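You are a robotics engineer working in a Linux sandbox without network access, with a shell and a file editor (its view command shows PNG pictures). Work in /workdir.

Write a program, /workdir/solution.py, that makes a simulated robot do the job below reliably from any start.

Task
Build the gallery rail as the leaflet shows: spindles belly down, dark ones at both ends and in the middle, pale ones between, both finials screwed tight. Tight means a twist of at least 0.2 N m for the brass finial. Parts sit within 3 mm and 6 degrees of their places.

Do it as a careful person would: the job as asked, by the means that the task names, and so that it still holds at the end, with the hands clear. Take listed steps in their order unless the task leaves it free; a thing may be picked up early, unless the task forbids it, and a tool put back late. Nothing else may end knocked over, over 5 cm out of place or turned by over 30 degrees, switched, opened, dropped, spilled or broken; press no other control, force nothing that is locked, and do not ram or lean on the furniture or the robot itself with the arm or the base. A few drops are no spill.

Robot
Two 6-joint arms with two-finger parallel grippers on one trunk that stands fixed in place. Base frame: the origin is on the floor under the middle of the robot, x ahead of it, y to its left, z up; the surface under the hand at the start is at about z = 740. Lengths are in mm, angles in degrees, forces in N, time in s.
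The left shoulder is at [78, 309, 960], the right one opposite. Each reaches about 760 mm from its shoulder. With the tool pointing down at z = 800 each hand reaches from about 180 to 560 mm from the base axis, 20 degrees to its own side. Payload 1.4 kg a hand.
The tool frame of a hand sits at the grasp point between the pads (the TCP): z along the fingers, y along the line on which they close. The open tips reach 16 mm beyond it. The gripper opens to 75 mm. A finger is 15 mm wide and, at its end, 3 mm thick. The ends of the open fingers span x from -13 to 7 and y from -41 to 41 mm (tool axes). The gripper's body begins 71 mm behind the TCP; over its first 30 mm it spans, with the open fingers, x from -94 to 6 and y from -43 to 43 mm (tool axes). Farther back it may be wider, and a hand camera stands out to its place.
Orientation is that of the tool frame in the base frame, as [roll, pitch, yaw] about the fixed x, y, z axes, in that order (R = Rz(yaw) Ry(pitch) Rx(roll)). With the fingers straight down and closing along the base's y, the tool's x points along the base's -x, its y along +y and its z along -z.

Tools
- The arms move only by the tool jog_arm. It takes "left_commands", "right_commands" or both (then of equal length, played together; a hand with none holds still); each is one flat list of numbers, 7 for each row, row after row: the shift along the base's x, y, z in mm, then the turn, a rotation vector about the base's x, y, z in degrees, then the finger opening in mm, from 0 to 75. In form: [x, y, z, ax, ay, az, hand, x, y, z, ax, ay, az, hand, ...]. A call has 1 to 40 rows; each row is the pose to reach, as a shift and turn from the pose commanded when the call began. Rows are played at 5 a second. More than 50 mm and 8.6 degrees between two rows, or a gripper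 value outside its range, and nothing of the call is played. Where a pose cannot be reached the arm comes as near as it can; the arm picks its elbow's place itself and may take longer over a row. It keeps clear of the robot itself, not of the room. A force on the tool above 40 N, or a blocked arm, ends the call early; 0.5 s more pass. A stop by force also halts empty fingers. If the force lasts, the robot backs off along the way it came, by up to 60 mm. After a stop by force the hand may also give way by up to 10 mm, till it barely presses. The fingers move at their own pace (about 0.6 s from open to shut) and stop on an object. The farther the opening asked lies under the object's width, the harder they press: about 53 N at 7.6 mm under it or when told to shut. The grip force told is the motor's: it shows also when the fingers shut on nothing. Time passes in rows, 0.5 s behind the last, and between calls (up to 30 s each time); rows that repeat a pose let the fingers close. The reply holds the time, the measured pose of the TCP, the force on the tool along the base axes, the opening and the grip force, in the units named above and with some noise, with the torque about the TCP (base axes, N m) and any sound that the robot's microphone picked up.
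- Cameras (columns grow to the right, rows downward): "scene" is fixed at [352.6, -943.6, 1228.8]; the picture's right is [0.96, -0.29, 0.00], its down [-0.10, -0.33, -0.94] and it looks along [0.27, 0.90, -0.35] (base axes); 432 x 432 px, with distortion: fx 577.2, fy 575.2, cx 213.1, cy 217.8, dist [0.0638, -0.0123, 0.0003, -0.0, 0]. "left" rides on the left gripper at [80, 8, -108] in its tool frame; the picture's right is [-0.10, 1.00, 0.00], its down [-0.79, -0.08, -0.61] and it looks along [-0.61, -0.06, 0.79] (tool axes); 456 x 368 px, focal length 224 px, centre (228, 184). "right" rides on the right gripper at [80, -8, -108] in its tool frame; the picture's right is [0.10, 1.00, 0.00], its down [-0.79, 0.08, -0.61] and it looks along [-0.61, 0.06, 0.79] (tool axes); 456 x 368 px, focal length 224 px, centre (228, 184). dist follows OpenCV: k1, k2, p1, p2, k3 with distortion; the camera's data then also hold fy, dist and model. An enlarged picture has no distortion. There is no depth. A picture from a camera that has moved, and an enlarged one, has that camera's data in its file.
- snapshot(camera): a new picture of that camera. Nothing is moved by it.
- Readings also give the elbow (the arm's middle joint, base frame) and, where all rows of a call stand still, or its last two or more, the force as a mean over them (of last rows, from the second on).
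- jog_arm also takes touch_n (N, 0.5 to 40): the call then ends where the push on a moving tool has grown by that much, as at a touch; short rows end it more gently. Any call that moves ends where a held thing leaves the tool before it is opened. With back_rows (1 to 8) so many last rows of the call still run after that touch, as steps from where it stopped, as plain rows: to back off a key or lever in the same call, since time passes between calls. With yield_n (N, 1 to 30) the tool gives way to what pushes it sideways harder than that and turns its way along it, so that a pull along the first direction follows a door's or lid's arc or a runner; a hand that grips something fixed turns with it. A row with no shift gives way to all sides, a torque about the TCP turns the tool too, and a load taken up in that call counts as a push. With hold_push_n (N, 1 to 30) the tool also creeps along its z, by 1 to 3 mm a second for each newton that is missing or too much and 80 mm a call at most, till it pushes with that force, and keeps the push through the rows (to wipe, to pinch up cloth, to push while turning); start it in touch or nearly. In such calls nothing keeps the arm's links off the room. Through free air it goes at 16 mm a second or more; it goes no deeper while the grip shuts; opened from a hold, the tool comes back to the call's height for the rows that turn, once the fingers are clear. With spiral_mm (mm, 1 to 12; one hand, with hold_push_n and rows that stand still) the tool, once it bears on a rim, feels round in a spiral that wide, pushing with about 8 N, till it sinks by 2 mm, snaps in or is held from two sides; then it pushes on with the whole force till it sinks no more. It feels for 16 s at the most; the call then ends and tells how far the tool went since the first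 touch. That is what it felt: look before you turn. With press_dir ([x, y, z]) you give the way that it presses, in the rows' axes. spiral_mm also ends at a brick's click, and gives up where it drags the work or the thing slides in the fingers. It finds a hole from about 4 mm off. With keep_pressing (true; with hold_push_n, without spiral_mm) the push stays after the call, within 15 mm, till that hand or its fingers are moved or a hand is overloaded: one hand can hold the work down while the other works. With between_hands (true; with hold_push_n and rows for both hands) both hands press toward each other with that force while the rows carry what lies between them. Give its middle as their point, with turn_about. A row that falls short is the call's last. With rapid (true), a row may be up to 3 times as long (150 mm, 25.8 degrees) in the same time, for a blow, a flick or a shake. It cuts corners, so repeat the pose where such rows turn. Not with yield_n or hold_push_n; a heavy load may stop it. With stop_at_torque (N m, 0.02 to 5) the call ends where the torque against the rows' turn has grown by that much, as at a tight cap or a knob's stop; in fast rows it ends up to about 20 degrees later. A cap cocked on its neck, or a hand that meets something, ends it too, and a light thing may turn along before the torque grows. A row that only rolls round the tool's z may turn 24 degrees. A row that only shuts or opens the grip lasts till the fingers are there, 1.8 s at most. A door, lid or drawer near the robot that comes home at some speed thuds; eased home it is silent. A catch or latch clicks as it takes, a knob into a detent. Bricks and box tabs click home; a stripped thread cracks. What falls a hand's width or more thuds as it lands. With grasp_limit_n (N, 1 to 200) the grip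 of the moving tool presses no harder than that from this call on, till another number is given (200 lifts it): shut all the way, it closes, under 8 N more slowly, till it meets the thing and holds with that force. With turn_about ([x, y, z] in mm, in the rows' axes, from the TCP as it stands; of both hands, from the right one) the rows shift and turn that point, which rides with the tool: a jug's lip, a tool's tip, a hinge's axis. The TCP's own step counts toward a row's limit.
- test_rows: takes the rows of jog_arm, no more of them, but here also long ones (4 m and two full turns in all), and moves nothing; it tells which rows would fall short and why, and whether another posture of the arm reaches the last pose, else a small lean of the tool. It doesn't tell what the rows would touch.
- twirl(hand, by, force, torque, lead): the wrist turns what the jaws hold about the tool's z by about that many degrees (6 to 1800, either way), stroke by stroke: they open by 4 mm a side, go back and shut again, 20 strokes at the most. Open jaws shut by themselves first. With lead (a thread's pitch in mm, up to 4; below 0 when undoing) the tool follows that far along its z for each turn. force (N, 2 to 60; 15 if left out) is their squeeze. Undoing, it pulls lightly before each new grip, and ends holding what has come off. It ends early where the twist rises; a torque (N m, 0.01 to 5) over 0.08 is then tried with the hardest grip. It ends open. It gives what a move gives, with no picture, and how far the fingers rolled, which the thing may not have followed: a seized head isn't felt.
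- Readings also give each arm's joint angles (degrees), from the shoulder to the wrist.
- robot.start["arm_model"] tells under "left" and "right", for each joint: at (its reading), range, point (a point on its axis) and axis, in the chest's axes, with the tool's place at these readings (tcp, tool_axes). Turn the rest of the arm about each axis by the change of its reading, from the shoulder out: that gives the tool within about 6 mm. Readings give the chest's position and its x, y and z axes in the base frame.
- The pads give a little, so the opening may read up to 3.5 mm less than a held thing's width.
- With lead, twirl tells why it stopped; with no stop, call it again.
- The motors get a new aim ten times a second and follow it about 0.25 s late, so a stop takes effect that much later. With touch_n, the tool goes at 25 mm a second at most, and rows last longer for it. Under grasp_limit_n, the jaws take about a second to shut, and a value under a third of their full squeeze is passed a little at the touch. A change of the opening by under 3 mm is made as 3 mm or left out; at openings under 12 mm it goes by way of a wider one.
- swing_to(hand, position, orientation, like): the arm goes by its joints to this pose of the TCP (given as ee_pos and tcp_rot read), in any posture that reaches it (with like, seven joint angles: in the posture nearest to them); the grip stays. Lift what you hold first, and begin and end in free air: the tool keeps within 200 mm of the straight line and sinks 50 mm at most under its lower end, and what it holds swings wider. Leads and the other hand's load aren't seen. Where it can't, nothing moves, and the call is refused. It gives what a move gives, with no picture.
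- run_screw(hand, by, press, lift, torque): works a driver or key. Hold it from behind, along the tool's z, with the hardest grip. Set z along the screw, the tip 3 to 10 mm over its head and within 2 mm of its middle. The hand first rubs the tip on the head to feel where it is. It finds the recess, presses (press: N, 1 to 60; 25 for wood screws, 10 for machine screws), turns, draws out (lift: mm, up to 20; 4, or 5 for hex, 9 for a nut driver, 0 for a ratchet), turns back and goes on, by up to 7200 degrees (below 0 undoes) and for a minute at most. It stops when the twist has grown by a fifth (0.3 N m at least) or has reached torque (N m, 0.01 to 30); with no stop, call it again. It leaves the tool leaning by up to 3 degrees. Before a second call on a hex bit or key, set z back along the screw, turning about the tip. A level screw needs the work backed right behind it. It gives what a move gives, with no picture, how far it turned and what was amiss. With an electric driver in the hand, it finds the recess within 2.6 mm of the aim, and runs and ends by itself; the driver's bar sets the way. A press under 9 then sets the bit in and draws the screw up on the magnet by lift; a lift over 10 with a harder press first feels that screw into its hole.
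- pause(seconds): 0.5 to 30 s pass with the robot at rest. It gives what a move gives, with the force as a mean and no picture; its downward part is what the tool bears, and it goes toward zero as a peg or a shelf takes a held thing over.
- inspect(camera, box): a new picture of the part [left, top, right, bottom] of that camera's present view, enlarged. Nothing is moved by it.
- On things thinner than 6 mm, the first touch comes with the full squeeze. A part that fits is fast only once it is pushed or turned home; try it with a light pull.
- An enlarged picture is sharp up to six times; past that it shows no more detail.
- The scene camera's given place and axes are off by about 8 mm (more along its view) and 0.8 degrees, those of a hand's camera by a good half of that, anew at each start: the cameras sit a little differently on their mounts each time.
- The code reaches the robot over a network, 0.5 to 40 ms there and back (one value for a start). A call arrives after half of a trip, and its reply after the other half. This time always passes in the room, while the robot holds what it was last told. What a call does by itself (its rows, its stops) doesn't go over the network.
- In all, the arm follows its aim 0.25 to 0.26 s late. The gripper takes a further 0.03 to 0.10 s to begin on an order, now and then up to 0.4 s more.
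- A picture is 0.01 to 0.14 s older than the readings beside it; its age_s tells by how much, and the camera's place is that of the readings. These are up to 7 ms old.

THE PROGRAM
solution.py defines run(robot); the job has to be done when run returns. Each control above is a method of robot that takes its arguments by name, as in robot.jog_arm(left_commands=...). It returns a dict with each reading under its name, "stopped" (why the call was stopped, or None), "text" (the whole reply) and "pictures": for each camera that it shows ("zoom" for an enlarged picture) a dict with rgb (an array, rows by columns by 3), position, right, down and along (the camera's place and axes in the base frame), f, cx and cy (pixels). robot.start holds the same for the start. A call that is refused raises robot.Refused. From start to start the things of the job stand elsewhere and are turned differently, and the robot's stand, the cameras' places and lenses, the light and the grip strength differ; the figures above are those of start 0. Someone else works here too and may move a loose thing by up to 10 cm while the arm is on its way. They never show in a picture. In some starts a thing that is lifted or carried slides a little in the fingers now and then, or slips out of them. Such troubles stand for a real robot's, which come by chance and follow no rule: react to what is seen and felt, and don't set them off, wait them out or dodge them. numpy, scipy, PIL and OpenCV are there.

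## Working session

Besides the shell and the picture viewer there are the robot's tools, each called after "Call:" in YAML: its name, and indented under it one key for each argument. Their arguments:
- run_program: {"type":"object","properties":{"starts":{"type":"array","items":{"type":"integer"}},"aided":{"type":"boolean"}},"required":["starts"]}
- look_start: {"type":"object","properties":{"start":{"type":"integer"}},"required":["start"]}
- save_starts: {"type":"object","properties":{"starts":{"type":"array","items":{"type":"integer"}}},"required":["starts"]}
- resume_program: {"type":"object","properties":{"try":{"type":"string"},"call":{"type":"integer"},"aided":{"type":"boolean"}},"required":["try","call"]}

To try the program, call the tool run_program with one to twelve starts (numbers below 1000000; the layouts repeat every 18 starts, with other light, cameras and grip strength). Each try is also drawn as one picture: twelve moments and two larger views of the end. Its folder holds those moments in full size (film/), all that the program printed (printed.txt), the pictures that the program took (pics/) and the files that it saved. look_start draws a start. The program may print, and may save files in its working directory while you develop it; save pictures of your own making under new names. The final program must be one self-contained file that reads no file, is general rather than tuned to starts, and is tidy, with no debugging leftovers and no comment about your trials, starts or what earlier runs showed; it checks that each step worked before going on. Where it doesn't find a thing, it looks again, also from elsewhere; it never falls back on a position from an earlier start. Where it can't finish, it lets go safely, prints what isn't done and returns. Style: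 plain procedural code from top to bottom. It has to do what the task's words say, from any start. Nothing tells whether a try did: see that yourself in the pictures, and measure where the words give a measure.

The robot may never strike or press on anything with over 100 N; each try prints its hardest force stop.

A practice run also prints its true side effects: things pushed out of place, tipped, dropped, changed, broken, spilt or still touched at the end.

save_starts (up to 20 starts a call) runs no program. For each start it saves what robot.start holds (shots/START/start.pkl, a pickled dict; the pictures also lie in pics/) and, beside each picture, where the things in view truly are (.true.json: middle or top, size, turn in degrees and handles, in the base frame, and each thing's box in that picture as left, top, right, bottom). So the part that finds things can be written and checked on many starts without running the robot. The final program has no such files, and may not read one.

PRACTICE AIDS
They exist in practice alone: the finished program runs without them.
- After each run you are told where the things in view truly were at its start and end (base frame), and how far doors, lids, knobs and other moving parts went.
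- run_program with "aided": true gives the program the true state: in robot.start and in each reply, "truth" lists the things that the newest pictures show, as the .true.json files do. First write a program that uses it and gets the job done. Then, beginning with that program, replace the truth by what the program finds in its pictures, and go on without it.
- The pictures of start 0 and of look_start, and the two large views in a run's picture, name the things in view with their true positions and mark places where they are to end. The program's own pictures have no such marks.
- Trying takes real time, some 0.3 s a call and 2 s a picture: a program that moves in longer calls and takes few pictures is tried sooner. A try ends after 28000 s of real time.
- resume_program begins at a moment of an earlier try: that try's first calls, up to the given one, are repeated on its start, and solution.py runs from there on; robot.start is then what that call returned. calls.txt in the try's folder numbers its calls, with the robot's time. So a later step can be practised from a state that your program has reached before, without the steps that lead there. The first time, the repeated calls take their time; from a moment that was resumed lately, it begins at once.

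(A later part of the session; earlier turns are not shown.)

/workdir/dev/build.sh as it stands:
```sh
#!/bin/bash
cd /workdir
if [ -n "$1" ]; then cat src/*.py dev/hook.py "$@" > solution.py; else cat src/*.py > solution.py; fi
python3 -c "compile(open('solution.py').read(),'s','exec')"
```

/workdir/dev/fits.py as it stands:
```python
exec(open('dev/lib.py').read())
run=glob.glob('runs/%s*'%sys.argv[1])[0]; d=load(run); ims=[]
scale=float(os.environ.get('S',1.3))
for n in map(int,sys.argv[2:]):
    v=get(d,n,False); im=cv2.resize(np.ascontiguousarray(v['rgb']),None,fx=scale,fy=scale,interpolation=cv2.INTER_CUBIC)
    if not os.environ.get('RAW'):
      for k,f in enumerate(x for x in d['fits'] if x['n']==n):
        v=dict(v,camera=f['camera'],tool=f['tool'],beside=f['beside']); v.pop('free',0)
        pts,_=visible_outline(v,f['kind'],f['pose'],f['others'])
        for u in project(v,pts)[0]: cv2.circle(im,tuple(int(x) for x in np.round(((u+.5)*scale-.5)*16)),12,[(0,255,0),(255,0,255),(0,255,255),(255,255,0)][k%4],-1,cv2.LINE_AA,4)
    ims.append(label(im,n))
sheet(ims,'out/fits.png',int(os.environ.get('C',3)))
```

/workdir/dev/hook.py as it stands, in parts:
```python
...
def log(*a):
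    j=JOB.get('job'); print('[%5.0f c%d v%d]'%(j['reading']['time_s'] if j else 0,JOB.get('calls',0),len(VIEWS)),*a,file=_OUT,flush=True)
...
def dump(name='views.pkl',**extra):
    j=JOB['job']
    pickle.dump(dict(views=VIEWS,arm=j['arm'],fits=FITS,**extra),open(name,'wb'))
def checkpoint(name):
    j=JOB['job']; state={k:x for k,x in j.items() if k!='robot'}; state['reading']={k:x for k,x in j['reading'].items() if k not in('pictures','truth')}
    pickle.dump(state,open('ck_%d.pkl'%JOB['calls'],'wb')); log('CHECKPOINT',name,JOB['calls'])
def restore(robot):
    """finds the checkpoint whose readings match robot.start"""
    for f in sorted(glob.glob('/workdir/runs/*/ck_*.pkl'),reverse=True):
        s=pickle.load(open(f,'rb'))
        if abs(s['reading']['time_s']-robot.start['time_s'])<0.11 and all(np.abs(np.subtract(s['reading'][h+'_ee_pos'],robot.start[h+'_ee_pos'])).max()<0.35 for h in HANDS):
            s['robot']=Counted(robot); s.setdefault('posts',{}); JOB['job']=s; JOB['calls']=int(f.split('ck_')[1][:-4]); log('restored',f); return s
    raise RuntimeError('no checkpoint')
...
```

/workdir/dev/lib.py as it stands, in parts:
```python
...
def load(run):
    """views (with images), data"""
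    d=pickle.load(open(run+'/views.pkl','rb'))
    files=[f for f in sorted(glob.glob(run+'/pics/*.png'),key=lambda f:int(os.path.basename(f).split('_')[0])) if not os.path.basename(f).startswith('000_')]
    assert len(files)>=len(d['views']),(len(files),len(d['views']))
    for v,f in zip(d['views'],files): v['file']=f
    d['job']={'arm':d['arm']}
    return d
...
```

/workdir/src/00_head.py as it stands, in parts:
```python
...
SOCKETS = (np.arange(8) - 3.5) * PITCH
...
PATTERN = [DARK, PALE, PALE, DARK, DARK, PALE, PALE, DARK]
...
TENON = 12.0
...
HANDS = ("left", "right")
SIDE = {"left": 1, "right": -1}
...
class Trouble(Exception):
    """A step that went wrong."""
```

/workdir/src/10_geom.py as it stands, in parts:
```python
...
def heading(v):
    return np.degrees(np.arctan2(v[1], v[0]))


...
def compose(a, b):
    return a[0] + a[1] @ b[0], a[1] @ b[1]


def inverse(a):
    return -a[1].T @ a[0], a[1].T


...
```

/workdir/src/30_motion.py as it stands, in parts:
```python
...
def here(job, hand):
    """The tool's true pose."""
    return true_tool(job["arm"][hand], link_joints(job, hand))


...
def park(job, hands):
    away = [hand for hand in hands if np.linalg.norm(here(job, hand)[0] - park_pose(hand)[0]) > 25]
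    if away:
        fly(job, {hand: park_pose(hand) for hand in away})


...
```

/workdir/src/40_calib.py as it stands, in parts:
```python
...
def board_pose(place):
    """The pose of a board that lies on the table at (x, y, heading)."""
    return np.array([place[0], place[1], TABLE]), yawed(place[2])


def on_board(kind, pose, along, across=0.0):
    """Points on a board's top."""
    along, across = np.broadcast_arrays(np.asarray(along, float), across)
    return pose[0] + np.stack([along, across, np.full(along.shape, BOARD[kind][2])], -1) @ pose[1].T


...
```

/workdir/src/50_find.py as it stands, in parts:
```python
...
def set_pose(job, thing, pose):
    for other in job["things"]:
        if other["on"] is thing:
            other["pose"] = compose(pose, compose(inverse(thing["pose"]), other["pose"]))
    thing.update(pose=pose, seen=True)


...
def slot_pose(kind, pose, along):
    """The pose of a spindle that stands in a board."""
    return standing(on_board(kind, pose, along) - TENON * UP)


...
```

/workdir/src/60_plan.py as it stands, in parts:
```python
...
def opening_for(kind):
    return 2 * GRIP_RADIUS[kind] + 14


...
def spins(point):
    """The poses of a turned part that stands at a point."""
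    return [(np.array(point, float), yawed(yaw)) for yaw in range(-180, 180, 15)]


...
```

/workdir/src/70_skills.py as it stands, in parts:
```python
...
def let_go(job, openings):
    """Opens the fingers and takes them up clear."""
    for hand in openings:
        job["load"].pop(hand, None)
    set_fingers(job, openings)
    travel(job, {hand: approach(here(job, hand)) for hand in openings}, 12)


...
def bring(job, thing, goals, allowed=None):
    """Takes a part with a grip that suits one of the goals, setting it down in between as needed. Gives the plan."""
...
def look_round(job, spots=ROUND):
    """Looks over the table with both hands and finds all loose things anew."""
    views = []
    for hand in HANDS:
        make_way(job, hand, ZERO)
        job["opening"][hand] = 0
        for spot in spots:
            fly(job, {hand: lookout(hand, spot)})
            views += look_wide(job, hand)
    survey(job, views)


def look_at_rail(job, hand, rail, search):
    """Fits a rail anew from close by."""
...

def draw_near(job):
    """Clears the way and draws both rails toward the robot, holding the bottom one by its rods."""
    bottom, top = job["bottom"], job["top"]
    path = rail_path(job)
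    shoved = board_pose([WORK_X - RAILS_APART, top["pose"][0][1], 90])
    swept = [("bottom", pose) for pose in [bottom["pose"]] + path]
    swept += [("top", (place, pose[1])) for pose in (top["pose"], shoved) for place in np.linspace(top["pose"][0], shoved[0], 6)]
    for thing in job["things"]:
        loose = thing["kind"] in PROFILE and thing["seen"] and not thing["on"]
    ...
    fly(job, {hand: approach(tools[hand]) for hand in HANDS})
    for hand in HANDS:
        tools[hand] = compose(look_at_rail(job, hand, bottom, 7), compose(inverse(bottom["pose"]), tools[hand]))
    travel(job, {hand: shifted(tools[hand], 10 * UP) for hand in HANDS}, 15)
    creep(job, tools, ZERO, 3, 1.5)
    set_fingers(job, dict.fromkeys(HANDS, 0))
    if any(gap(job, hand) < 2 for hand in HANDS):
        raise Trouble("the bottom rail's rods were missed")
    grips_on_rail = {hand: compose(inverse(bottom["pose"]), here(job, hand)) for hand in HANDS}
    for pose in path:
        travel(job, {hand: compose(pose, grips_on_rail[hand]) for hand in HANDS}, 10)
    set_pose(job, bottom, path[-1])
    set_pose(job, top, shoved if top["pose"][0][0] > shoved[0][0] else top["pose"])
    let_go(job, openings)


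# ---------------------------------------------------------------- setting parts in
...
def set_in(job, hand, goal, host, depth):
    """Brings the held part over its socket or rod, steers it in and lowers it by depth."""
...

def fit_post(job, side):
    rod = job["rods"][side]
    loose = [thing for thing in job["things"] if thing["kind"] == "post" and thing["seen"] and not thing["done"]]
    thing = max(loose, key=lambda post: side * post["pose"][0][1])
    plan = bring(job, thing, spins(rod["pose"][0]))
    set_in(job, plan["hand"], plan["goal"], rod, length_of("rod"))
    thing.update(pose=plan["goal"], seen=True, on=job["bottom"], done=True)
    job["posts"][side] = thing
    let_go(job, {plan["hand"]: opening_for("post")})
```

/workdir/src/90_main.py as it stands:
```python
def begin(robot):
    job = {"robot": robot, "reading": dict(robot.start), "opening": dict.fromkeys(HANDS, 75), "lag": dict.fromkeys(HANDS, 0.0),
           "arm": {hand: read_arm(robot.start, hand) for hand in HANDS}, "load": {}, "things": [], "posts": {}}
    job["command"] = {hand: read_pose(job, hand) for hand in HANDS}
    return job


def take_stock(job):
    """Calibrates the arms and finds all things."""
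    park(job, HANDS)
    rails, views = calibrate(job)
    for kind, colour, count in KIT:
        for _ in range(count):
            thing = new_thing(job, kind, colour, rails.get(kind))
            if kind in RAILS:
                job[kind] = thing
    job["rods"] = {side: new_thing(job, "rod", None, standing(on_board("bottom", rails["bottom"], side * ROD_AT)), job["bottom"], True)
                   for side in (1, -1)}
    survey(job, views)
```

```bash
cd /workdir && cut -c1-330 runs/024_start7/out.txt | tail -n +14
```

```text
[  136 c132 v4]     creep 2 True 6 -1.0,0.1,17.0 1.3,-0.2,9.6 0.8,-0.1,5.6 0.3,0.0,4.1 -0.8,-0.0,3.2 -0.1,0.0,1.8 lag 1.6
[  138 c134 v4]     fingers {'left': 38.0} [(array([370.5, 310. , 797.9]), array([-1.2,  0. , -4.9]), 38.6, 0.0)]
[  148 c137 v5]     fit look_at_rail bottom v4 share 0.96 n 154 moved [-1.73 -1.76  0.  ] turn [0.   0.   0.23]
[  148 c138 v6]     fit look_at_rail bottom v5 share 0.88 n 160 moved [ 0.17 -1.15  0.  ] turn [0.   0.   0.47]
[  154 c144 v6]     creep 3 True 6 1.7,2.3,13.6|0.3,-0.6,14.4 0.5,0.4,9.1|0.0,-0.7,8.4 -0.0,0.5,7.8|-0.2,-0.8,5.6 -0.6,-0.7,5.2|0.8,0.0,5.3 -0.9,-0.6,2.7|0.9,-0.0,4.7 -0.8,-0.7,2.3|0.3,-0.1,2.8 lag 2.8 3.9
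[  155 c145 v6]     fingers {'left': 0, 'right': 0} [(array([637.9, 162. , 823.3]), array([-0.2, -0. ,  0. ]), 5.1, 55.1), (array([ 591.8, -264. ,  823.8]), array([-0.6,  0.7, -0.7]), 5.1, 54.8)]
[  170 c153 v6]     fingers {'left': 26.0, 'right': 26.0} [(array([430.8, 173.1, 824.3]), array([ 0.8, -0.2, -0.1]), 26.0, 0.1), (array([ 433.8, -255.6,  824. ]), array([0.8, 0.1, 0.4]), 26.0, 0.1)]
[  172 c154 v6] CHECKPOINT drawn 154
[  172 c154 v6]   thing bottom red (array([435., -40., 740.]), 'up', 90)  
[  172 c154 v6]   thing top red (array([340. , -58.9, 740. ]), 'up', 90)  
[  172 c154 v6]   thing block tan (array([ 572.9, -353.9,  740. ]), 'up', 173)  
[  172 c154 v6]   thing block tan (array([603.3, 256.7, 740. ]), 'up', 5)  
[  172 c154 v6]   thing spindle red (array([625.2, 258.6, 750. ]), 'up', 0)  
[  172 c154 v6]   thing spindle red (array([537.5, 250.8, 750. ]), 'up', 0)  
[  172 c154 v6]   thing spindle red (array([ 551. , -351.5,  750. ]), 'up', 0)  
[  172 c154 v6]   thing spindle red (array([ 638.4, -361.4,  750. ]), 'up', 0)  
[  172 c154 v6]   thing spindle tan (array([669. , 262.6, 750. ]), 'up', 0)  
[  172 c154 v6]   thing spindle tan (array([581.4, 254.7, 750. ]), 'up', 0)  
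[  172 c154 v6]   thing spindle tan (array([ 507.3, -346.5,  750. ]), 'up', 0)  
[  172 c154 v6]   thing spindle tan (array([ 594.7, -356.4,  750. ]), 'up', 0)  
[  172 c154 v6]   thing post red (array([ 327.1, -461.3,  740. ]), 'up', -30)  
[  172 c154 v6]   thing post red (array([370.5, 310.1, 740. ]), 'up', 0)  
[  172 c154 v6]   thing finial brass (array([515.5, 370.1, 740. ]), 'up', 0)  
[  172 c154 v6]   thing finial brass (array([ 518.7, -434.6,  740. ]), 'up', 0)  
[  172 c154 v6]   thing rod None (array([435., 175., 759.]), 'up', 6)  done
[  172 c154 v6]   thing rod None (array([ 435., -255.,  759.]), 'up', 6)  done
[  195 c174 v18]   thing bottom red (array([432.2, -43. , 740. ]), 'up', 90)  
[  195 c174 v18]   thing top red (array([344.2, -56.7, 740. ]), 'up', 92)  
[  195 c174 v18]   thing block tan (array([ 572.4, -353.4,  740. ]), 'up', 174)  
[  195 c174 v18]   thing block tan (array([603. , 255.2, 740. ]), 'up', 5)  
[  195 c174 v18]   thing spindle red (array([ 825.5, -398.6,  749. ]), 'LYING 93', 93)  
[  195 c174 v18]   thing spindle red (array([537.2, 249.9, 750. ]), 'up', 0)  
[  195 c174 v18]   thing spindle red (array([ 550.6, -351.1,  750. ]), 'up', 0)  
[  195 c174 v18]   thing spindle red (array([ 638. , -360.5,  750. ]), 'up', 0)  
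[  195 c174 v18]   thing spindle tan (array([668.8, 260.5, 750. ]), 'up', 0) UNSEEN 
[  195 c174 v18]   thing spindle tan (array([581.1, 253.4, 750. ]), 'up', 0) UNSEEN 
[  195 c174 v18]   thing spindle tan (array([ 506.8, -346.3,  750. ]), 'up', 0)  
[  195 c174 v18]   thing spindle tan (array([ 594.3, -355.8,  750. ]), 'up', 0)  
[  195 c174 v18]   thing post red (array([ 325.4, -461. ,  740. ]), 'up', -30)  
[  195 c174 v18]   thing post red (array([369.7, 310.2, 740. ]), 'up', 0)  
[  195 c174 v18]   thing finial brass (array([515.3, 369.7, 740. ]), 'up', 0)  
[  195 c174 v18]   thing finial brass (array([ 519.9, -434. ,  740. ]), 'up', 0)  
[  195 c174 v18]   thing rod None (array([431.5, 172. , 759. ]), 'up', 7)  done
[  195 c174 v18]   thing rod None (array([ 433., -258.,  759.]), 'up', 7)  done
[  195 c174 v18] CHECKPOINT round 174
[  195 c174 v18] > take ('left', 'post', 'red', '[369.7 310.2 796. ] yaw 0 pitch 15', '->', '[431.5 172.  815. ] yaw -15 pitch 15', np.float64(0.7))
[  202 c176 v19]     fit fit_resting post v18 share 0.87 n 231 moved [ 1.22 -0.52  0.  ] turn [0. 0. 0.]
[  204 c178 v20]     fit fit_resting post v19 share 0.91 n 228 moved [-0.1   0.34  0.  ] turn [0. 0. 0.]
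[  209 c184 v20]     creep 2 True 7 0.9,0.3,11.3 0.6,0.0,7.1 -0.1,-0.7,5.1 0.3,-0.7,4.8 0.5,-0.5,3.3 -0.1,-0.5,2.6 -0.3,0.2,0.5 lag 1.5
[  210 c185 v20]     fingers {'left': 0} [(array([370.4, 310.2, 796.5]), array([-0. , -0. , -0.2]), 21.3, 55.1)]
[  219 c191 v22]     fit sight rod v20 share 0.78 n 94 moved [0.33 0.89 0.01] turn [0. 0. 0.]
[  219 c191 v22]     fit sight rod v21 share 0.93 n 55 moved [-1.5   0.69  0.25] turn [0. 0. 0.]
[  219 c191 v22]     fit fit_load post v20 share 0.93 n 238 moved [-1.67  0.29  0.43] turn [-0.46 -1.27  0.01]
[  224 c198 v22]     creep 5 True 8 -2.7,0.9,20.0 -0.3,-0.5,14.3 -0.8,-0.3,11.1 -0.3,-0.4,8.0 0.2,-0.1,7.0 0.8,-0.3,6.6 0.5,-0.2,5.3 -0.8,0.2,2.8 lag 1.7
[  224 c200 v24]     fit sight rod v22 share 0.78 n 67 moved [0.59 1.29 0.09] turn [0. 0. 0.]
[  224 c200 v24]     fit sight rod v23 share 0.84 n 43 moved [-1.51  0.55  0.01] turn [0. 0. 0.]
[  224 c200 v24]     fit fit_load post v22 share 0.90 n 246 moved [-0.71  0.29  0.14] turn [ 0.06  0.61 -0.01]
[  234 c212 v24]     creep -5 True 13 -1.8,0.1,2.8 -1.4,0.6,1.6 -0.6,-0.2,1.3 0.2,-0.4,1.6 0.2,-0.5,0.9 1.7,-0.9,0.7 0.6,-0.6,-0.2 -0.5,0.1,-1.5 -0.5,0.1,-2.4 -0.5,0.1,-2.7 -0.3,0.1,-3.9 0.6,0.4,-4.1 0.7,0.2,-5.4 lag 1.8
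[  245 c227 v24]     creep 1.5 True 16 0.7,0.2,90.6 0.8,-0.2,82.8 -0.1,0.2,75.6 -0.1,0.1,66.9 0.3,0.1,59.7 -0.2,0.2,51.7 0.0,0.2,43.0 -0.1,-0.1,35.3 0.5,-0.2,26.9 0.1,-0.1,19.4 0.4,-0.1,11.9 0.1,0.0,6.3 0.2,0.1,4.8 0.0,-0.0,3.2 0.0,-0.1,1.8 0.1,-0.1,0.7 lag 2.4
[  247 c229 v24]     fingers {'left': 38.0} [(array([434.2, 173. , 815.6]), array([-1.9,  0.8, -5. ]), 38.2, 0.1)]
[  249 c230 v24] CHECKPOINT post 230
[  249 c230 v24] > take ('right', 'post', 'red', '[ 325.4 -461.   796. ] yaw -30 pitch 15', '->', '[ 433. -258.  815.] yaw -0 pitch 15', np.float64(1.0))
[  255 c232 v25]     fit fit_resting post v24 share 0.88 n 236 moved [1.23 0.65 0.  ] turn [0. 0. 0.]
[  257 c234 v26]     fit fit_resting post v25 share 0.82 n 204 moved [ 0.96 -0.03  0.  ] turn [0. 0. 0.]
[  261 c239 v26]     creep 2 True 6 0.1,0.9,11.8 0.3,-0.1,7.3 -0.1,0.1,5.4 0.3,-0.1,4.0 0.0,0.1,2.1 -0.1,-0.1,1.0 lag 1.2
[  262 c240 v26]     fingers {'right': 0} [(array([ 327.4, -460.4,  797. ]), array([ 0.3, -0.1, -0.1]), 21.3, 54.9)]
[  271 c246 v28]     fit sight rod v26 share 0.58 n 73 moved [-0.14  1.57 -0.01] turn [0. 0. 0.]
[  271 c246 v28]     fit sight rod v27 share 0.88 n 53 moved [ 0.06 -0.11  0.23] turn [0. 0. 0.]
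[  271 c246 v28]     fit fit_load post v26 share 0.66 n 198 moved [-1.92 -0.66  0.35] turn [-0.    0.07  0.  ]
[  276 c252 v28]     creep 5 True 7 -1.0,-0.9,20.9 -0.6,-0.8,15.1 -0.3,-0.7,9.1 0.0,-0.3,7.8 -0.9,-0.0,6.7 -0.3,-0.0,5.1 0.6,0.1,4.6 lag 2.0
[  276 c254 v30]     fit sight rod v28 share 0.65 n 60 moved [-0.11  1.98  0.02] turn [0. 0. 0.]
[  276 c254 v30]     fit sight rod v29 share 0.91 n 49 moved [-0.53 -0.2   0.01] turn [0. 0. 0.]
[  276 c254 v30]     fit fit_load post v28 share 0.69 n 208 moved [ 0.43 -0.18  0.27] turn [-0.38 -0.49 -0.  ]
[  284 c265 v30]     creep -5 True 12 1.0,-0.5,4.9 1.0,-0.5,3.2 -0.5,-0.6,1.5 -0.5,-0.2,1.4 -0.4,-0.2,1.0 0.0,-0.1,1.2 0.0,0.3,-0.2 0.4,0.3,-0.6 0.4,0.6,-2.6 0.4,0.3,-4.1 0.5,0.2,-5.0 -0.5,0.2,-6.6 lag 1.9
[  295 c280 v30]     creep 1.5 True 16 -0.5,0.2,89.4 -0.3,0.1,85.2 -0.4,-0.1,82.7 -0.5,-0.2,65.3 0.3,-0.1,57.5 0.5,-0.1,49.4 0.7,-0.1,41.3 0.5,-0.2,33.3 0.1,-0.1,25.1 0.2,-0.2,18.0 -0.1,-0.2,10.1 0.4,-0.2,6.1 0.0,-0.2,5.0 -0.0,-0.3,3.6 -0.3,-0.3,1.5 0.2,-0.2,0.8 lag 2.1
[  297 c282 v30]     fingers {'right': 38.0} [(array([ 434.8, -255.7,  815.9]), array([-0.6, -0. , -1.4]), 38.2, 0.0)]
[  300 c283 v30] CHECKPOINT post 283
[  304 c284 v30] CHECKPOINT parked 284
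```

```bash
cd /workdir
python3 - <<'EOF'
p='/workdir/src/70_skills.py'; s=open(p).read()
s=s.replace('''    set_pose(job, top, shoved if top["pose"][0][0] > shoved[0][0] else top["pose"])
    let_go(job, openings)
''','''    set_pose(job, top, shoved if top["pose"][0][0] > shoved[0][0] else top["pose"])
    let_go(job, openings)
    locate_rail(job, bottom, 10)
''')
s=s.replace('''def draw_near(job):''','''def locate_rail(job, rail, search):
    """Fits a rail anew, each hand looking at its own end. Gives its pose as each hand sees it."""
    poses = {hand: look_at_rail(job, hand, rail, search) for hand in HANDS}
    left, right = (on_board(rail["kind"], poses[hand], SIDE[hand] * 180) for hand in HANDS)
    set_pose(job, rail, board_pose(np.r_[(left + right)[:2] / 2, heading(left - right)]))
    return poses


def draw_near(job):''')
s=s.replace('''    for hand in HANDS:
        tools[hand] = compose(look_at_rail(job, hand, bottom, 7), compose(inverse(bottom["pose"]), tools[hand]))
''','''    on_rail = {hand: compose(inverse(bottom["pose"]), tools[hand]) for hand in HANDS}
    tools = {hand: compose(pose, on_rail[hand]) for hand, pose in locate_rail(job, bottom, 7).items()}
''')
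s=s.replace('''    grips_on_rail = {hand: compose(inverse(bottom["pose"]), here(job, hand)) for hand in HANDS}
''','''    on_rail = {hand: compose(inverse(bottom["pose"]), here(job, hand)) for hand in HANDS}
''').replace("grips_on_rail[hand]","on_rail[hand]")
s=s.replace('''def fit_post(job, side):
    rod = job["rods"][side]
    loose = [thing for thing in job["things"] if thing["kind"] == "post" and thing["seen"] and not thing["done"]]
    thing = max(loose, key=lambda post: side * post["pose"][0][1])
''','''def loose_parts(job, kind):
    parts = [thing for thing in job["things"] if thing["kind"] == kind and thing["seen"] and not thing["done"]]
    if not parts:
        raise Trouble(f"a {kind} is missing")
    return parts


def fit_post(job, side):
    rod = job["rods"][side]
    thing = max(loose_parts(job, "post"), key=lambda post: side * post["pose"][0][1])
''')
s+='''def fit_spindle(job):
    """Sets the nearest spindle into the outermost free socket of its colour, on its own side if it can."""
    rail = job["bottom"]
    thing = min(loose_parts(job, "spindle"), key=lambda spindle: spindle["pose"][0][0] - 1000 * (spindle["pose"][0][1] > rail["pose"][0][1]))
    side = np.sign(thing["pose"][0][1] - rail["pose"][0][1])
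    number = max((i for i, colour in enumerate(PATTERN) if colour == thing["colour"] and i not in job["spindles"]),
                 key=lambda i: side * SOCKETS[i])
    plan = bring(job, thing, spins(slot_pose("bottom", rail["pose"], SOCKETS[number])[0]))
    set_in(job, plan["hand"], plan["goal"], rail, TENON)
    thing.update(pose=plan["goal"], seen=True, on=rail, done=True)
    job["spindles"][number] = thing
    let_go(job, {plan["hand"]: opening_for("spindle")})


'''
open(p,'w').write(s)
p='/workdir/dev/hook.py'; s=open(p).read()
s=s.replace("s.setdefault('posts',{});","s.setdefault('posts',{}); s.setdefault('spindles',{}); s.setdefault('finials',{});")
open(p,'w').write(s)
EOF
sed -i 's/"posts": {}}/"posts": {}, "spindles": {}, "finials": {}}/' src/90_main.py
cat > dev/r2.py <<'EOF'
def run(robot):
    try:
        job=restore(robot)
        old=pickle.load(open('/workdir/runs/024_start7/ck_154.pkl','rb'))
        for t,o in zip([t for t in job['things'] if t['kind']=='spindle'],[t for t in old['things'] if t['kind']=='spindle']): t.update(pose=o['pose'],seen=True,on=job['things'][2])
        while len(job['spindles'])<8:
            fit_spindle(job); checkpoint('spindle')
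        park(job,HANDS); checkpoint('parked')
    except Exception:
        log(traceback.format_exc())
    dump()
EOF
dev/build.sh dev/r2.py
```

```text
(no output)
```

Call:
resume_program:
  try: "runs/024_start7"
  call: 284

```text
start 7: the program crashed; ended at 304 s after 0 calls; force stops 0; side effects: none; picture: runs/025_start7/film.png
truly, at the start (base frame, mm): bottom rail middle [599.0, -46.0, 798.0], turned -96.0 degrees; top rail middle [435.0, -55.0, 747.0], turned -89.0 degrees; end post middle [505.0, 189.0, 775.0], turned -50.0 degrees; end post middle [365.0, -156.0, 775.0], turned 176.0 degrees; dark spindle middle [522.0, 255.0, 797.0], turned -85.0 degrees; pale spindle middle [566.0, 259.0, 797.0], turned -85.0 degrees; pale spindle middle [581.0, -352.0, 797.0], turned -96.0 degrees; dark spindle middle [538.0, -347.0, 797.0], turned -96.0 degrees; dark spindle middle [609.0, 263.0, 797.0], turned -85.0 degrees; pale spindle middle [494.0, -343.0, 797.0], turned -96.0 degrees; pale spindle middle [653.0, 267.0, 797.0], turned -85.0 degrees; dark spindle middle [625.0, -357.0, 797.0], turned -96.0 degrees; brass finial middle [499.0, 374.0, 757.0], turned -56.0 degrees; brass finial middle [507.0, -430.0, 757.0], turned -89.0 degrees; spindle block middle [588.0, 261.0, 751.0], turned -85.0 degrees; spindle block middle [560.0, -350.0, 751.0], turned -96.0 degrees
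truly, at the end (base frame, mm): bottom rail middle [412.0, -37.0, 798.0], turned -89.0 degrees; top rail middle [333.0, -54.0, 747.0], turned -89.0 degrees; end post middle [461.0, 259.0, 751.0], turned -125.0 degrees; end post middle [415.0, -252.0, 795.0], turned 161.0 degrees; dark spindle middle [522.0, 255.0, 797.0], turned -85.0 degrees; pale spindle middle [566.0, 259.0, 797.0], turned -85.0 degrees; pale spindle middle [581.0, -352.0, 797.0], turned -96.0 degrees; dark spindle middle [538.0, -347.0, 797.0], turned -96.0 degrees; dark spindle middle [609.0, 263.0, 797.0], turned -85.0 degrees; pale spindle middle [494.0, -343.0, 797.0], turned -96.0 degrees; pale spindle middle [653.0, 267.0, 797.0], turned -85.0 degrees; dark spindle middle [625.0, -357.0, 797.0], turned -96.0 degrees; brass finial middle [499.0, 374.0, 757.0], turned -56.0 degrees; brass finial middle [507.0, -430.0, 757.0], turned -89.0 degrees; spindle block middle [560.0, -350.0, 751.0], turned -96.0 degrees
Traceback (most recent call last):
  File "solution.py", line 1757, in run
    dump()
    ~~~~^^
  File "solution.py", line 1691, in dump
    j=JOB['job']
      ~~~^^^^^^^
KeyError: 'job'
```

```bash
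cd /workdir; cut -c1-300 runs/025_start7/out.txt | head -90
```

```text
[    0 c0 v0] Traceback (most recent call last):
  File "solution.py", line 1749, in run
    job=restore(robot)
  File "solution.py", line 1702, in restore
    raise RuntimeError('no checkpoint')
RuntimeError: no checkpoint
```

```bash
cd /workdir && python3 - <<'EOF'
p='/workdir/dev/hook.py'; s=open(p).read()
s=s.replace("""<0.11 and all(np.abs(np.subtract(s['reading'][h+'_ee_pos'],robot.start[h+'_ee_pos'])).max()<0.35 for h in HANDS):""","""<0.5 and all(np.abs(np.subtract(s['reading'][h+'_ee_pos'],robot.start[h+'_ee_pos'])).max()<6 for h in HANDS):
            s['reading'].update(robot.start)""")
open(p,'w').write(s)
EOF
cat > dev/r2.py <<'EOF'
def run(robot):
    try:
        job=restore(robot)
        locate_rail(job,job['bottom'],10)
        for side in (1,-1):
            if side not in job['posts']: fit_post(job,side); checkpoint('post')
        while len(job['spindles'])<8:
            fit_spindle(job); checkpoint('spindle')
        park(job,HANDS); checkpoint('parked')
    except Exception:
        log(traceback.format_exc())
    dump()
EOF
dev/build.sh dev/r2.py
```

```text
(no output)
```

Call:
resume_program:
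  try: "runs/024_start7"
  call: 154

```text
start 7: the program ran to its end; ended at 381 s after 212 calls; force stops 0; side effects: gallery spindle4 is still touched; picture: runs/026_start7/film.png
truly, at the start (base frame, mm): bottom rail middle [599.0, -46.0, 798.0], turned -96.0 degrees; top rail middle [435.0, -55.0, 747.0], turned -89.0 degrees; end post middle [505.0, 189.0, 775.0], turned -50.0 degrees; end post middle [365.0, -156.0, 775.0], turned 176.0 degrees; dark spindle middle [522.0, 255.0, 797.0], turned -85.0 degrees; pale spindle middle [566.0, 259.0, 797.0], turned -85.0 degrees; pale spindle middle [581.0, -352.0, 797.0], turned -96.0 degrees; dark spindle middle [538.0, -347.0, 797.0], turned -96.0 degrees; dark spindle middle [609.0, 263.0, 797.0], turned -85.0 degrees; pale spindle middle [494.0, -343.0, 797.0], turned -96.0 degrees; pale spindle middle [653.0, 267.0, 797.0], turned -85.0 degrees; dark spindle middle [625.0, -357.0, 797.0], turned -96.0 degrees; brass finial middle [499.0, 374.0, 757.0], turned -56.0 degrees; brass finial middle [507.0, -430.0, 757.0], turned -89.0 degrees; spindle block middle [588.0, 261.0, 751.0], turned -85.0 degrees; spindle block middle [560.0, -350.0, 751.0], turned -96.0 degrees
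truly, at the end (base frame, mm): bottom rail middle [416.0, -37.0, 798.0], turned -89.0 degrees; top rail middle [331.0, -54.0, 747.0], turned -90.0 degrees; end post middle [413.0, 178.0, 795.0], turned -34.0 degrees; end post middle [419.0, -251.0, 795.0], turned 158.0 degrees; dark spindle middle [415.0, 130.0, 795.0], turned -114.0 degrees; pale spindle middle [415.0, 82.0, 795.0], turned -114.0 degrees; pale spindle middle [581.0, -352.0, 797.0], turned -96.0 degrees; dark spindle middle [538.0, -347.0, 797.0], turned -96.0 degrees; dark spindle middle [418.0, -13.0, 828.0], turned -129.0 degrees; pale spindle middle [494.0, -343.0, 797.0], turned -96.0 degrees; pale spindle middle [650.0, 268.0, 797.0], turned -85.0 degrees; dark spindle middle [625.0, -357.0, 797.0], turned -96.0 degrees; brass finial middle [499.0, 374.0, 757.0], turned -56.0 degrees; brass finial middle [507.0, -430.0, 757.0], turned -89.0 degrees; spindle block middle [584.0, 262.0, 751.0], turned -85.0 degrees; spindle block middle [560.0, -350.0, 751.0], turned -96.0 degrees
```

```bash
cd /workdir; cut -c1-300 runs/026_start7/out.txt | grep -v "fit_resting\|creep 2 \|fingers" | head -90
```

```text
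[  173 c154 v0] restored /workdir/runs/024_start7/ck_154.pkl
[  173 c155 v1]     fit look_at_rail bottom v0 share 0.81 n 131 moved [-1.91 -0.98  0.  ] turn [0.   0.   0.17]
[  173 c156 v2]     fit look_at_rail bottom v1 share 0.87 n 164 moved [-1.78 -0.83  0.  ] turn [0.   0.   0.18]
[  173 c156 v2] > take ('left', 'post', 'red', '[370.5 310.1 796. ] yaw 0 pitch 15', '->', '[433.2 174.1 815. ] yaw -15 pitch 15', np.float64(0.7))
[  194 c172 v6]     fit sight rod v4 share 0.78 n 96 moved [-0.25 -0.46 -0.06] turn [0. 0. 0.]
[  194 c172 v6]     fit sight rod v5 share 0.70 n 40 moved [-1.55  0.7   0.24] turn [0. 0. 0.]
[  194 c172 v6]     fit fit_load post v4 share 0.88 n 278 moved [-1.65 -0.16 -0.84] turn [-0.34 -0.83 -0.  ]
[  198 c178 v6]     creep 5 True 7 -0.6,1.6,19.2 0.3,0.7,14.3 -0.2,-0.7,11.1 -0.5,-0.6,8.1 -0.6,-0.5,6.9 -0.8,-0.4,6.3 -0.5,-0.4,4.5 lag 3.0
[  198 c180 v8]     fit sight rod v6 share 0.88 n 77 moved [-0.15 -0.64  0.04] turn [0. 0. 0.]
[  198 c180 v8]     fit sight rod v7 share 0.75 n 39 moved [-1.82  0.66  0.  ] turn [0. 0. 0.]
[  198 c180 v8]     fit fit_load post v6 share 0.78 n 250 moved [ 0.32 -0.1   0.11] turn [-0.16 -0.44 -0.  ]
[  207 c192 v8]     creep -5 True 13 -0.3,-0.4,4.5 0.6,-1.0,3.4 0.6,-0.4,3.0 -0.5,0.7,1.5 -0.4,0.5,1.2 -0.2,0.5,1.3 0.0,0.4,1.1 0.9,-0.2,0.3 -0.5,-0.1,-0.5 -0.1,0.0,-0.9 -0.0,0.0,-1.9 -0.1,0.0,-3.2 0.1,-0.1,-5.1 lag 2.2
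[  210 c195 v8]     creep 1.5 False 4 0.1,-0.1,90.9 1.3,-0.2,84.4 1.3,-0.0,84.1 3.7,-0.9,83.8 lag 18.7
[  213 c198 v8] CHECKPOINT post 198
[  213 c198 v8] > take ('right', 'post', 'red', '[ 327.1 -461.3  796. ] yaw -30 pitch 15', '->', '[ 433.1 -255.9  815. ] yaw -0 pitch 15', np.float64(1.0))
[  236 c216 v12]     fit sight rod v10 share 0.48 n 61 moved [-0.2   0.39 -0.1 ] turn [0. 0. 0.]
[  236 c216 v12]     fit sight rod v11 share 0.72 n 44 moved [-1.11 -0.43  0.05] turn [0. 0. 0.]
[  236 c216 v12]     fit fit_load post v10 share 0.72 n 211 moved [-1.34 -0.39  0.56] turn [-0.14 -0.15 -0.  ]
[  240 c222 v12]     creep 5 True 7 0.4,-2.0,20.7 -0.1,0.3,15.2 -1.1,0.2,10.7 -0.1,-0.2,7.7 -0.5,-0.5,7.0 -0.2,-0.1,5.4 -0.2,0.4,3.5 lag 1.5
[  240 c224 v14]     fit sight rod v12 share 0.45 n 38 moved [-0.08  0.86 -0.01] turn [0. 0. 0.]
[  240 c224 v14]     fit sight rod v13 share 0.56 n 31 moved [-1.53 -0.56  0.  ] turn [0. 0. 0.]
[  240 c224 v14]     fit fit_load post v12 share 0.82 n 243 moved [0.1  0.01 0.38] turn [ 0.09 -0.63 -0.  ]
[  250 c237 v14]     creep -5 True 14 -0.3,-0.1,3.8 -0.7,-0.1,2.3 -0.9,-0.1,2.1 -0.9,-0.1,2.1 -0.0,-0.5,1.3 -0.0,-0.4,1.2 0.2,0.1,-0.3 0.9,0.4,-0.3 0.7,0.3,-0.9 -0.7,0.2,-2.3 0.4,-0.1,-2.7 0.5,-0.1,-2.6 0.4,-0.1,-4.6 0.5,-0.2,-5.3 lag 2.0
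[  262 c252 v14]     creep 1.5 True 16 0.5,-0.2,90.7 -0.2,-0.2,82.9 0.1,-0.2,74.4 0.1,0.2,66.1 0.4,0.2,58.2 -0.1,0.2,50.0 0.4,0.3,42.8 0.1,0.2,35.1 -0.1,0.1,26.0 -0.2,0.1,18.6 0.4,-0.2,10.3 0.6,-0.2,6.7 -0.1,0.4,5.6 -0.2,0.3,4.5 0.0,0.4,2.9 0.7,0.4,1.2 lag 1.9
[  266 c255 v14] CHECKPOINT post 255
[  266 c255 v14] > take ('left', 'spindle', 'red', '[537.5 250.8 827. ] yaw 0 pitch 15', '->', '[433.2 126.3 824. ] yaw -30 pitch 15', np.float64(1.4))
[  288 c271 v18]     fit sight bottom v16 share 0.89 n 164 moved [-1.66 -0.84 -0.53] turn [0.   0.   0.37]
[  288 c271 v18]     fit sight bottom v17 share 0.85 n 92 moved [-0.78  1.09  0.55] turn [0.   0.   0.06]
[  288 c271 v18]     fit fit_load spindle v16 share 0.61 n 207 moved [ 0.3  -0.34 -0.91] turn [ 0.03 -0.4   0.  ]
[  293 c278 v18]     creep 5 True 8 3.0,2.3,21.9 1.7,1.0,14.0 0.8,0.2,9.7 0.1,-0.5,8.5 -0.2,-0.2,7.2 0.3,-0.5,6.7 0.0,-0.4,5.2 -0.3,-0.3,4.1 lag 3.0
[  293 c280 v20]     fit sight bottom v18 share 0.93 n 155 moved [-2.14 -1.59 -0.64] turn [0.   0.   0.26]
[  293 c280 v20]     fit sight bottom v19 share 0.78 n 76 moved [-0.33  1.14  0.94] turn [0.   0.   0.09]
[  293 c280 v20]     fit fit_load spindle v18 share 0.67 n 229 moved [ 0.06 -0.13 -0.25] turn [0.2  0.26 0.  ]
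[  306 c297 v20]     creep -5 True 18 0.3,0.4,3.9 -0.4,0.6,2.5 -0.6,0.7,1.9 -0.9,0.5,0.8 -0.9,0.5,-0.0 0.4,-0.2,-0.1 1.0,-0.1,-0.1 1.0,-0.1,0.0 -0.2,-0.8,-0.4 -0.2,-0.8,-0.5 -0.2,-0.8,-0.5 -0.2,-0.5,-0.5 -0.2,-0.5,-1.0 -0.3,-0.3,-1.5 0.2,0.3,-1.7 0.3,1.0,-2.9 0.6,0.9,-4.6 0.4,-0.0,-5.4 lag 3.3
[  309 c301 v20]     creep 1.5 True 5 0.4,-0.0,6.6 0.0,0.3,3.7 0.2,0.2,3.7 -0.0,0.3,2.3 0.1,-0.0,0.8 lag 3.0
[  314 c304 v20] CHECKPOINT spindle 304
[  314 c304 v20] > take ('left', 'spindle', 'tan', '[581.4 254.7 827. ] yaw 0 pitch 25', '->', '[433.2  78.5 824. ] yaw -30 pitch 25', np.float64(3.2))
[  338 c324 v24]     fit sight bottom v22 share 0.91 n 199 moved [-1.56 -1.37 -0.38] turn [0.   0.   0.35]
[  338 c324 v24]     fit sight bottom v23 share 0.75 n 102 moved [-0.13  0.6   0.4 ] turn [0.   0.   0.08]
[  338 c324 v24]     fit fit_load spindle v22 share 0.85 n 290 moved [ 1.14 -0.64 -0.8 ] turn [-0.07  0.02 -0.  ]
[  344 c332 v24]     creep 5 True 9 3.4,1.5,22.9 0.9,1.6,14.3 1.4,-0.5,10.5 0.1,0.3,8.4 -0.3,-0.8,6.9 -0.4,-0.8,6.4 -0.6,-1.2,4.7 -0.3,-1.0,4.6 0.2,-0.6,4.7 lag 3.1
[  344 c334 v26]     fit sight bottom v24 share 0.95 n 177 moved [-1.6  -1.54 -0.44] turn [0.   0.   0.29]
[  344 c334 v26]     fit sight bottom v25 share 0.73 n 96 moved [-0.21  0.68  0.53] turn [0.   0.   0.06]
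[  344 c334 v26]     fit fit_load spindle v24 share 0.79 n 272 moved [-0.44  0.39  0.1 ] turn [ 0.24  0.2  -0.  ]
[  351 c343 v26]     creep -5 True 10 -0.2,-0.0,4.8 0.3,-0.2,3.7 -0.0,0.5,2.2 -0.4,0.3,-0.7 -0.2,0.2,-0.9 0.4,0.3,-1.6 0.4,0.3,-1.6 -0.1,-0.4,-1.5 -0.4,0.1,-2.9 -0.6,0.2,-5.4 lag 4.2
[  353 c346 v26]     creep 1.5 True 4 -0.6,0.2,6.6 -0.1,0.4,3.2 0.0,0.4,3.0 -0.4,0.7,0.6 lag 2.6
[  358 c349 v26] CHECKPOINT spindle 349
[  358 c349 v26] > take ('left', 'spindle', 'red', '[625.2 258.6 827. ] yaw 0 pitch 35', '->', '[433.2 -17.  824. ] yaw -45 pitch 35', np.float64(5.7))
[  381 c366 v30]     fit sight bottom v28 share 0.84 n 236 moved [-1.22 -1.34  0.17] turn [0.   0.   0.27]
[  381 c366 v30]     fit sight bottom v29 share 0.65 n 133 moved [0.02 0.69 0.38] turn [0.   0.   0.15]
[  381 c366 v30]     fit fit_load spindle v28 share 0.55 n 186 moved [ 1.04 -0.83 -1.48] turn [ 0.29 -0.37  0.  ]
[  381 c366 v30]     fit fit_load spindle v28 share 0.52 n 173 moved [-0.27 -0.4  -0.45] turn [ 0.19  0.14 -0.  ]
[  381 c366 v30] Traceback (most recent call last):
  File "solution.py", line 1755, in run
    fit_spindle(job); checkpoint('spindle')
    ~~~~~~~~~~~^^^^^
  File "solution.py", line 1639, in fit_spindle
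    set_in(job, plan["hand"], plan["goal"], rail, TENON)
    ~~~~~~^^^^^^^^^^^^^^^^^^^^^^^^^^^^^^^^^^^^^^^^^^^^^^
  File "solution.py", line 1602, in set_in
    mouth = sight(job, hand, host, entry)
  File "solution.py", line 1589, in sight
    fit_load(job, hand, views)
    ~~~~~~~~^^^^^^^^^^^^^^^^^^
  File "solution.py", line 1459, in fit_load
    raise Trouble(f"the {kind} in the {hand} hand can't be made out")
<run_path>.Trouble: the spindle in the left hand can't be made out
```

```bash
cd /workdir && S=1.0 C=3 python3 dev/fits.py 026 10 12 13 16 17 19 28 29 25
```

```text
(no output)
```

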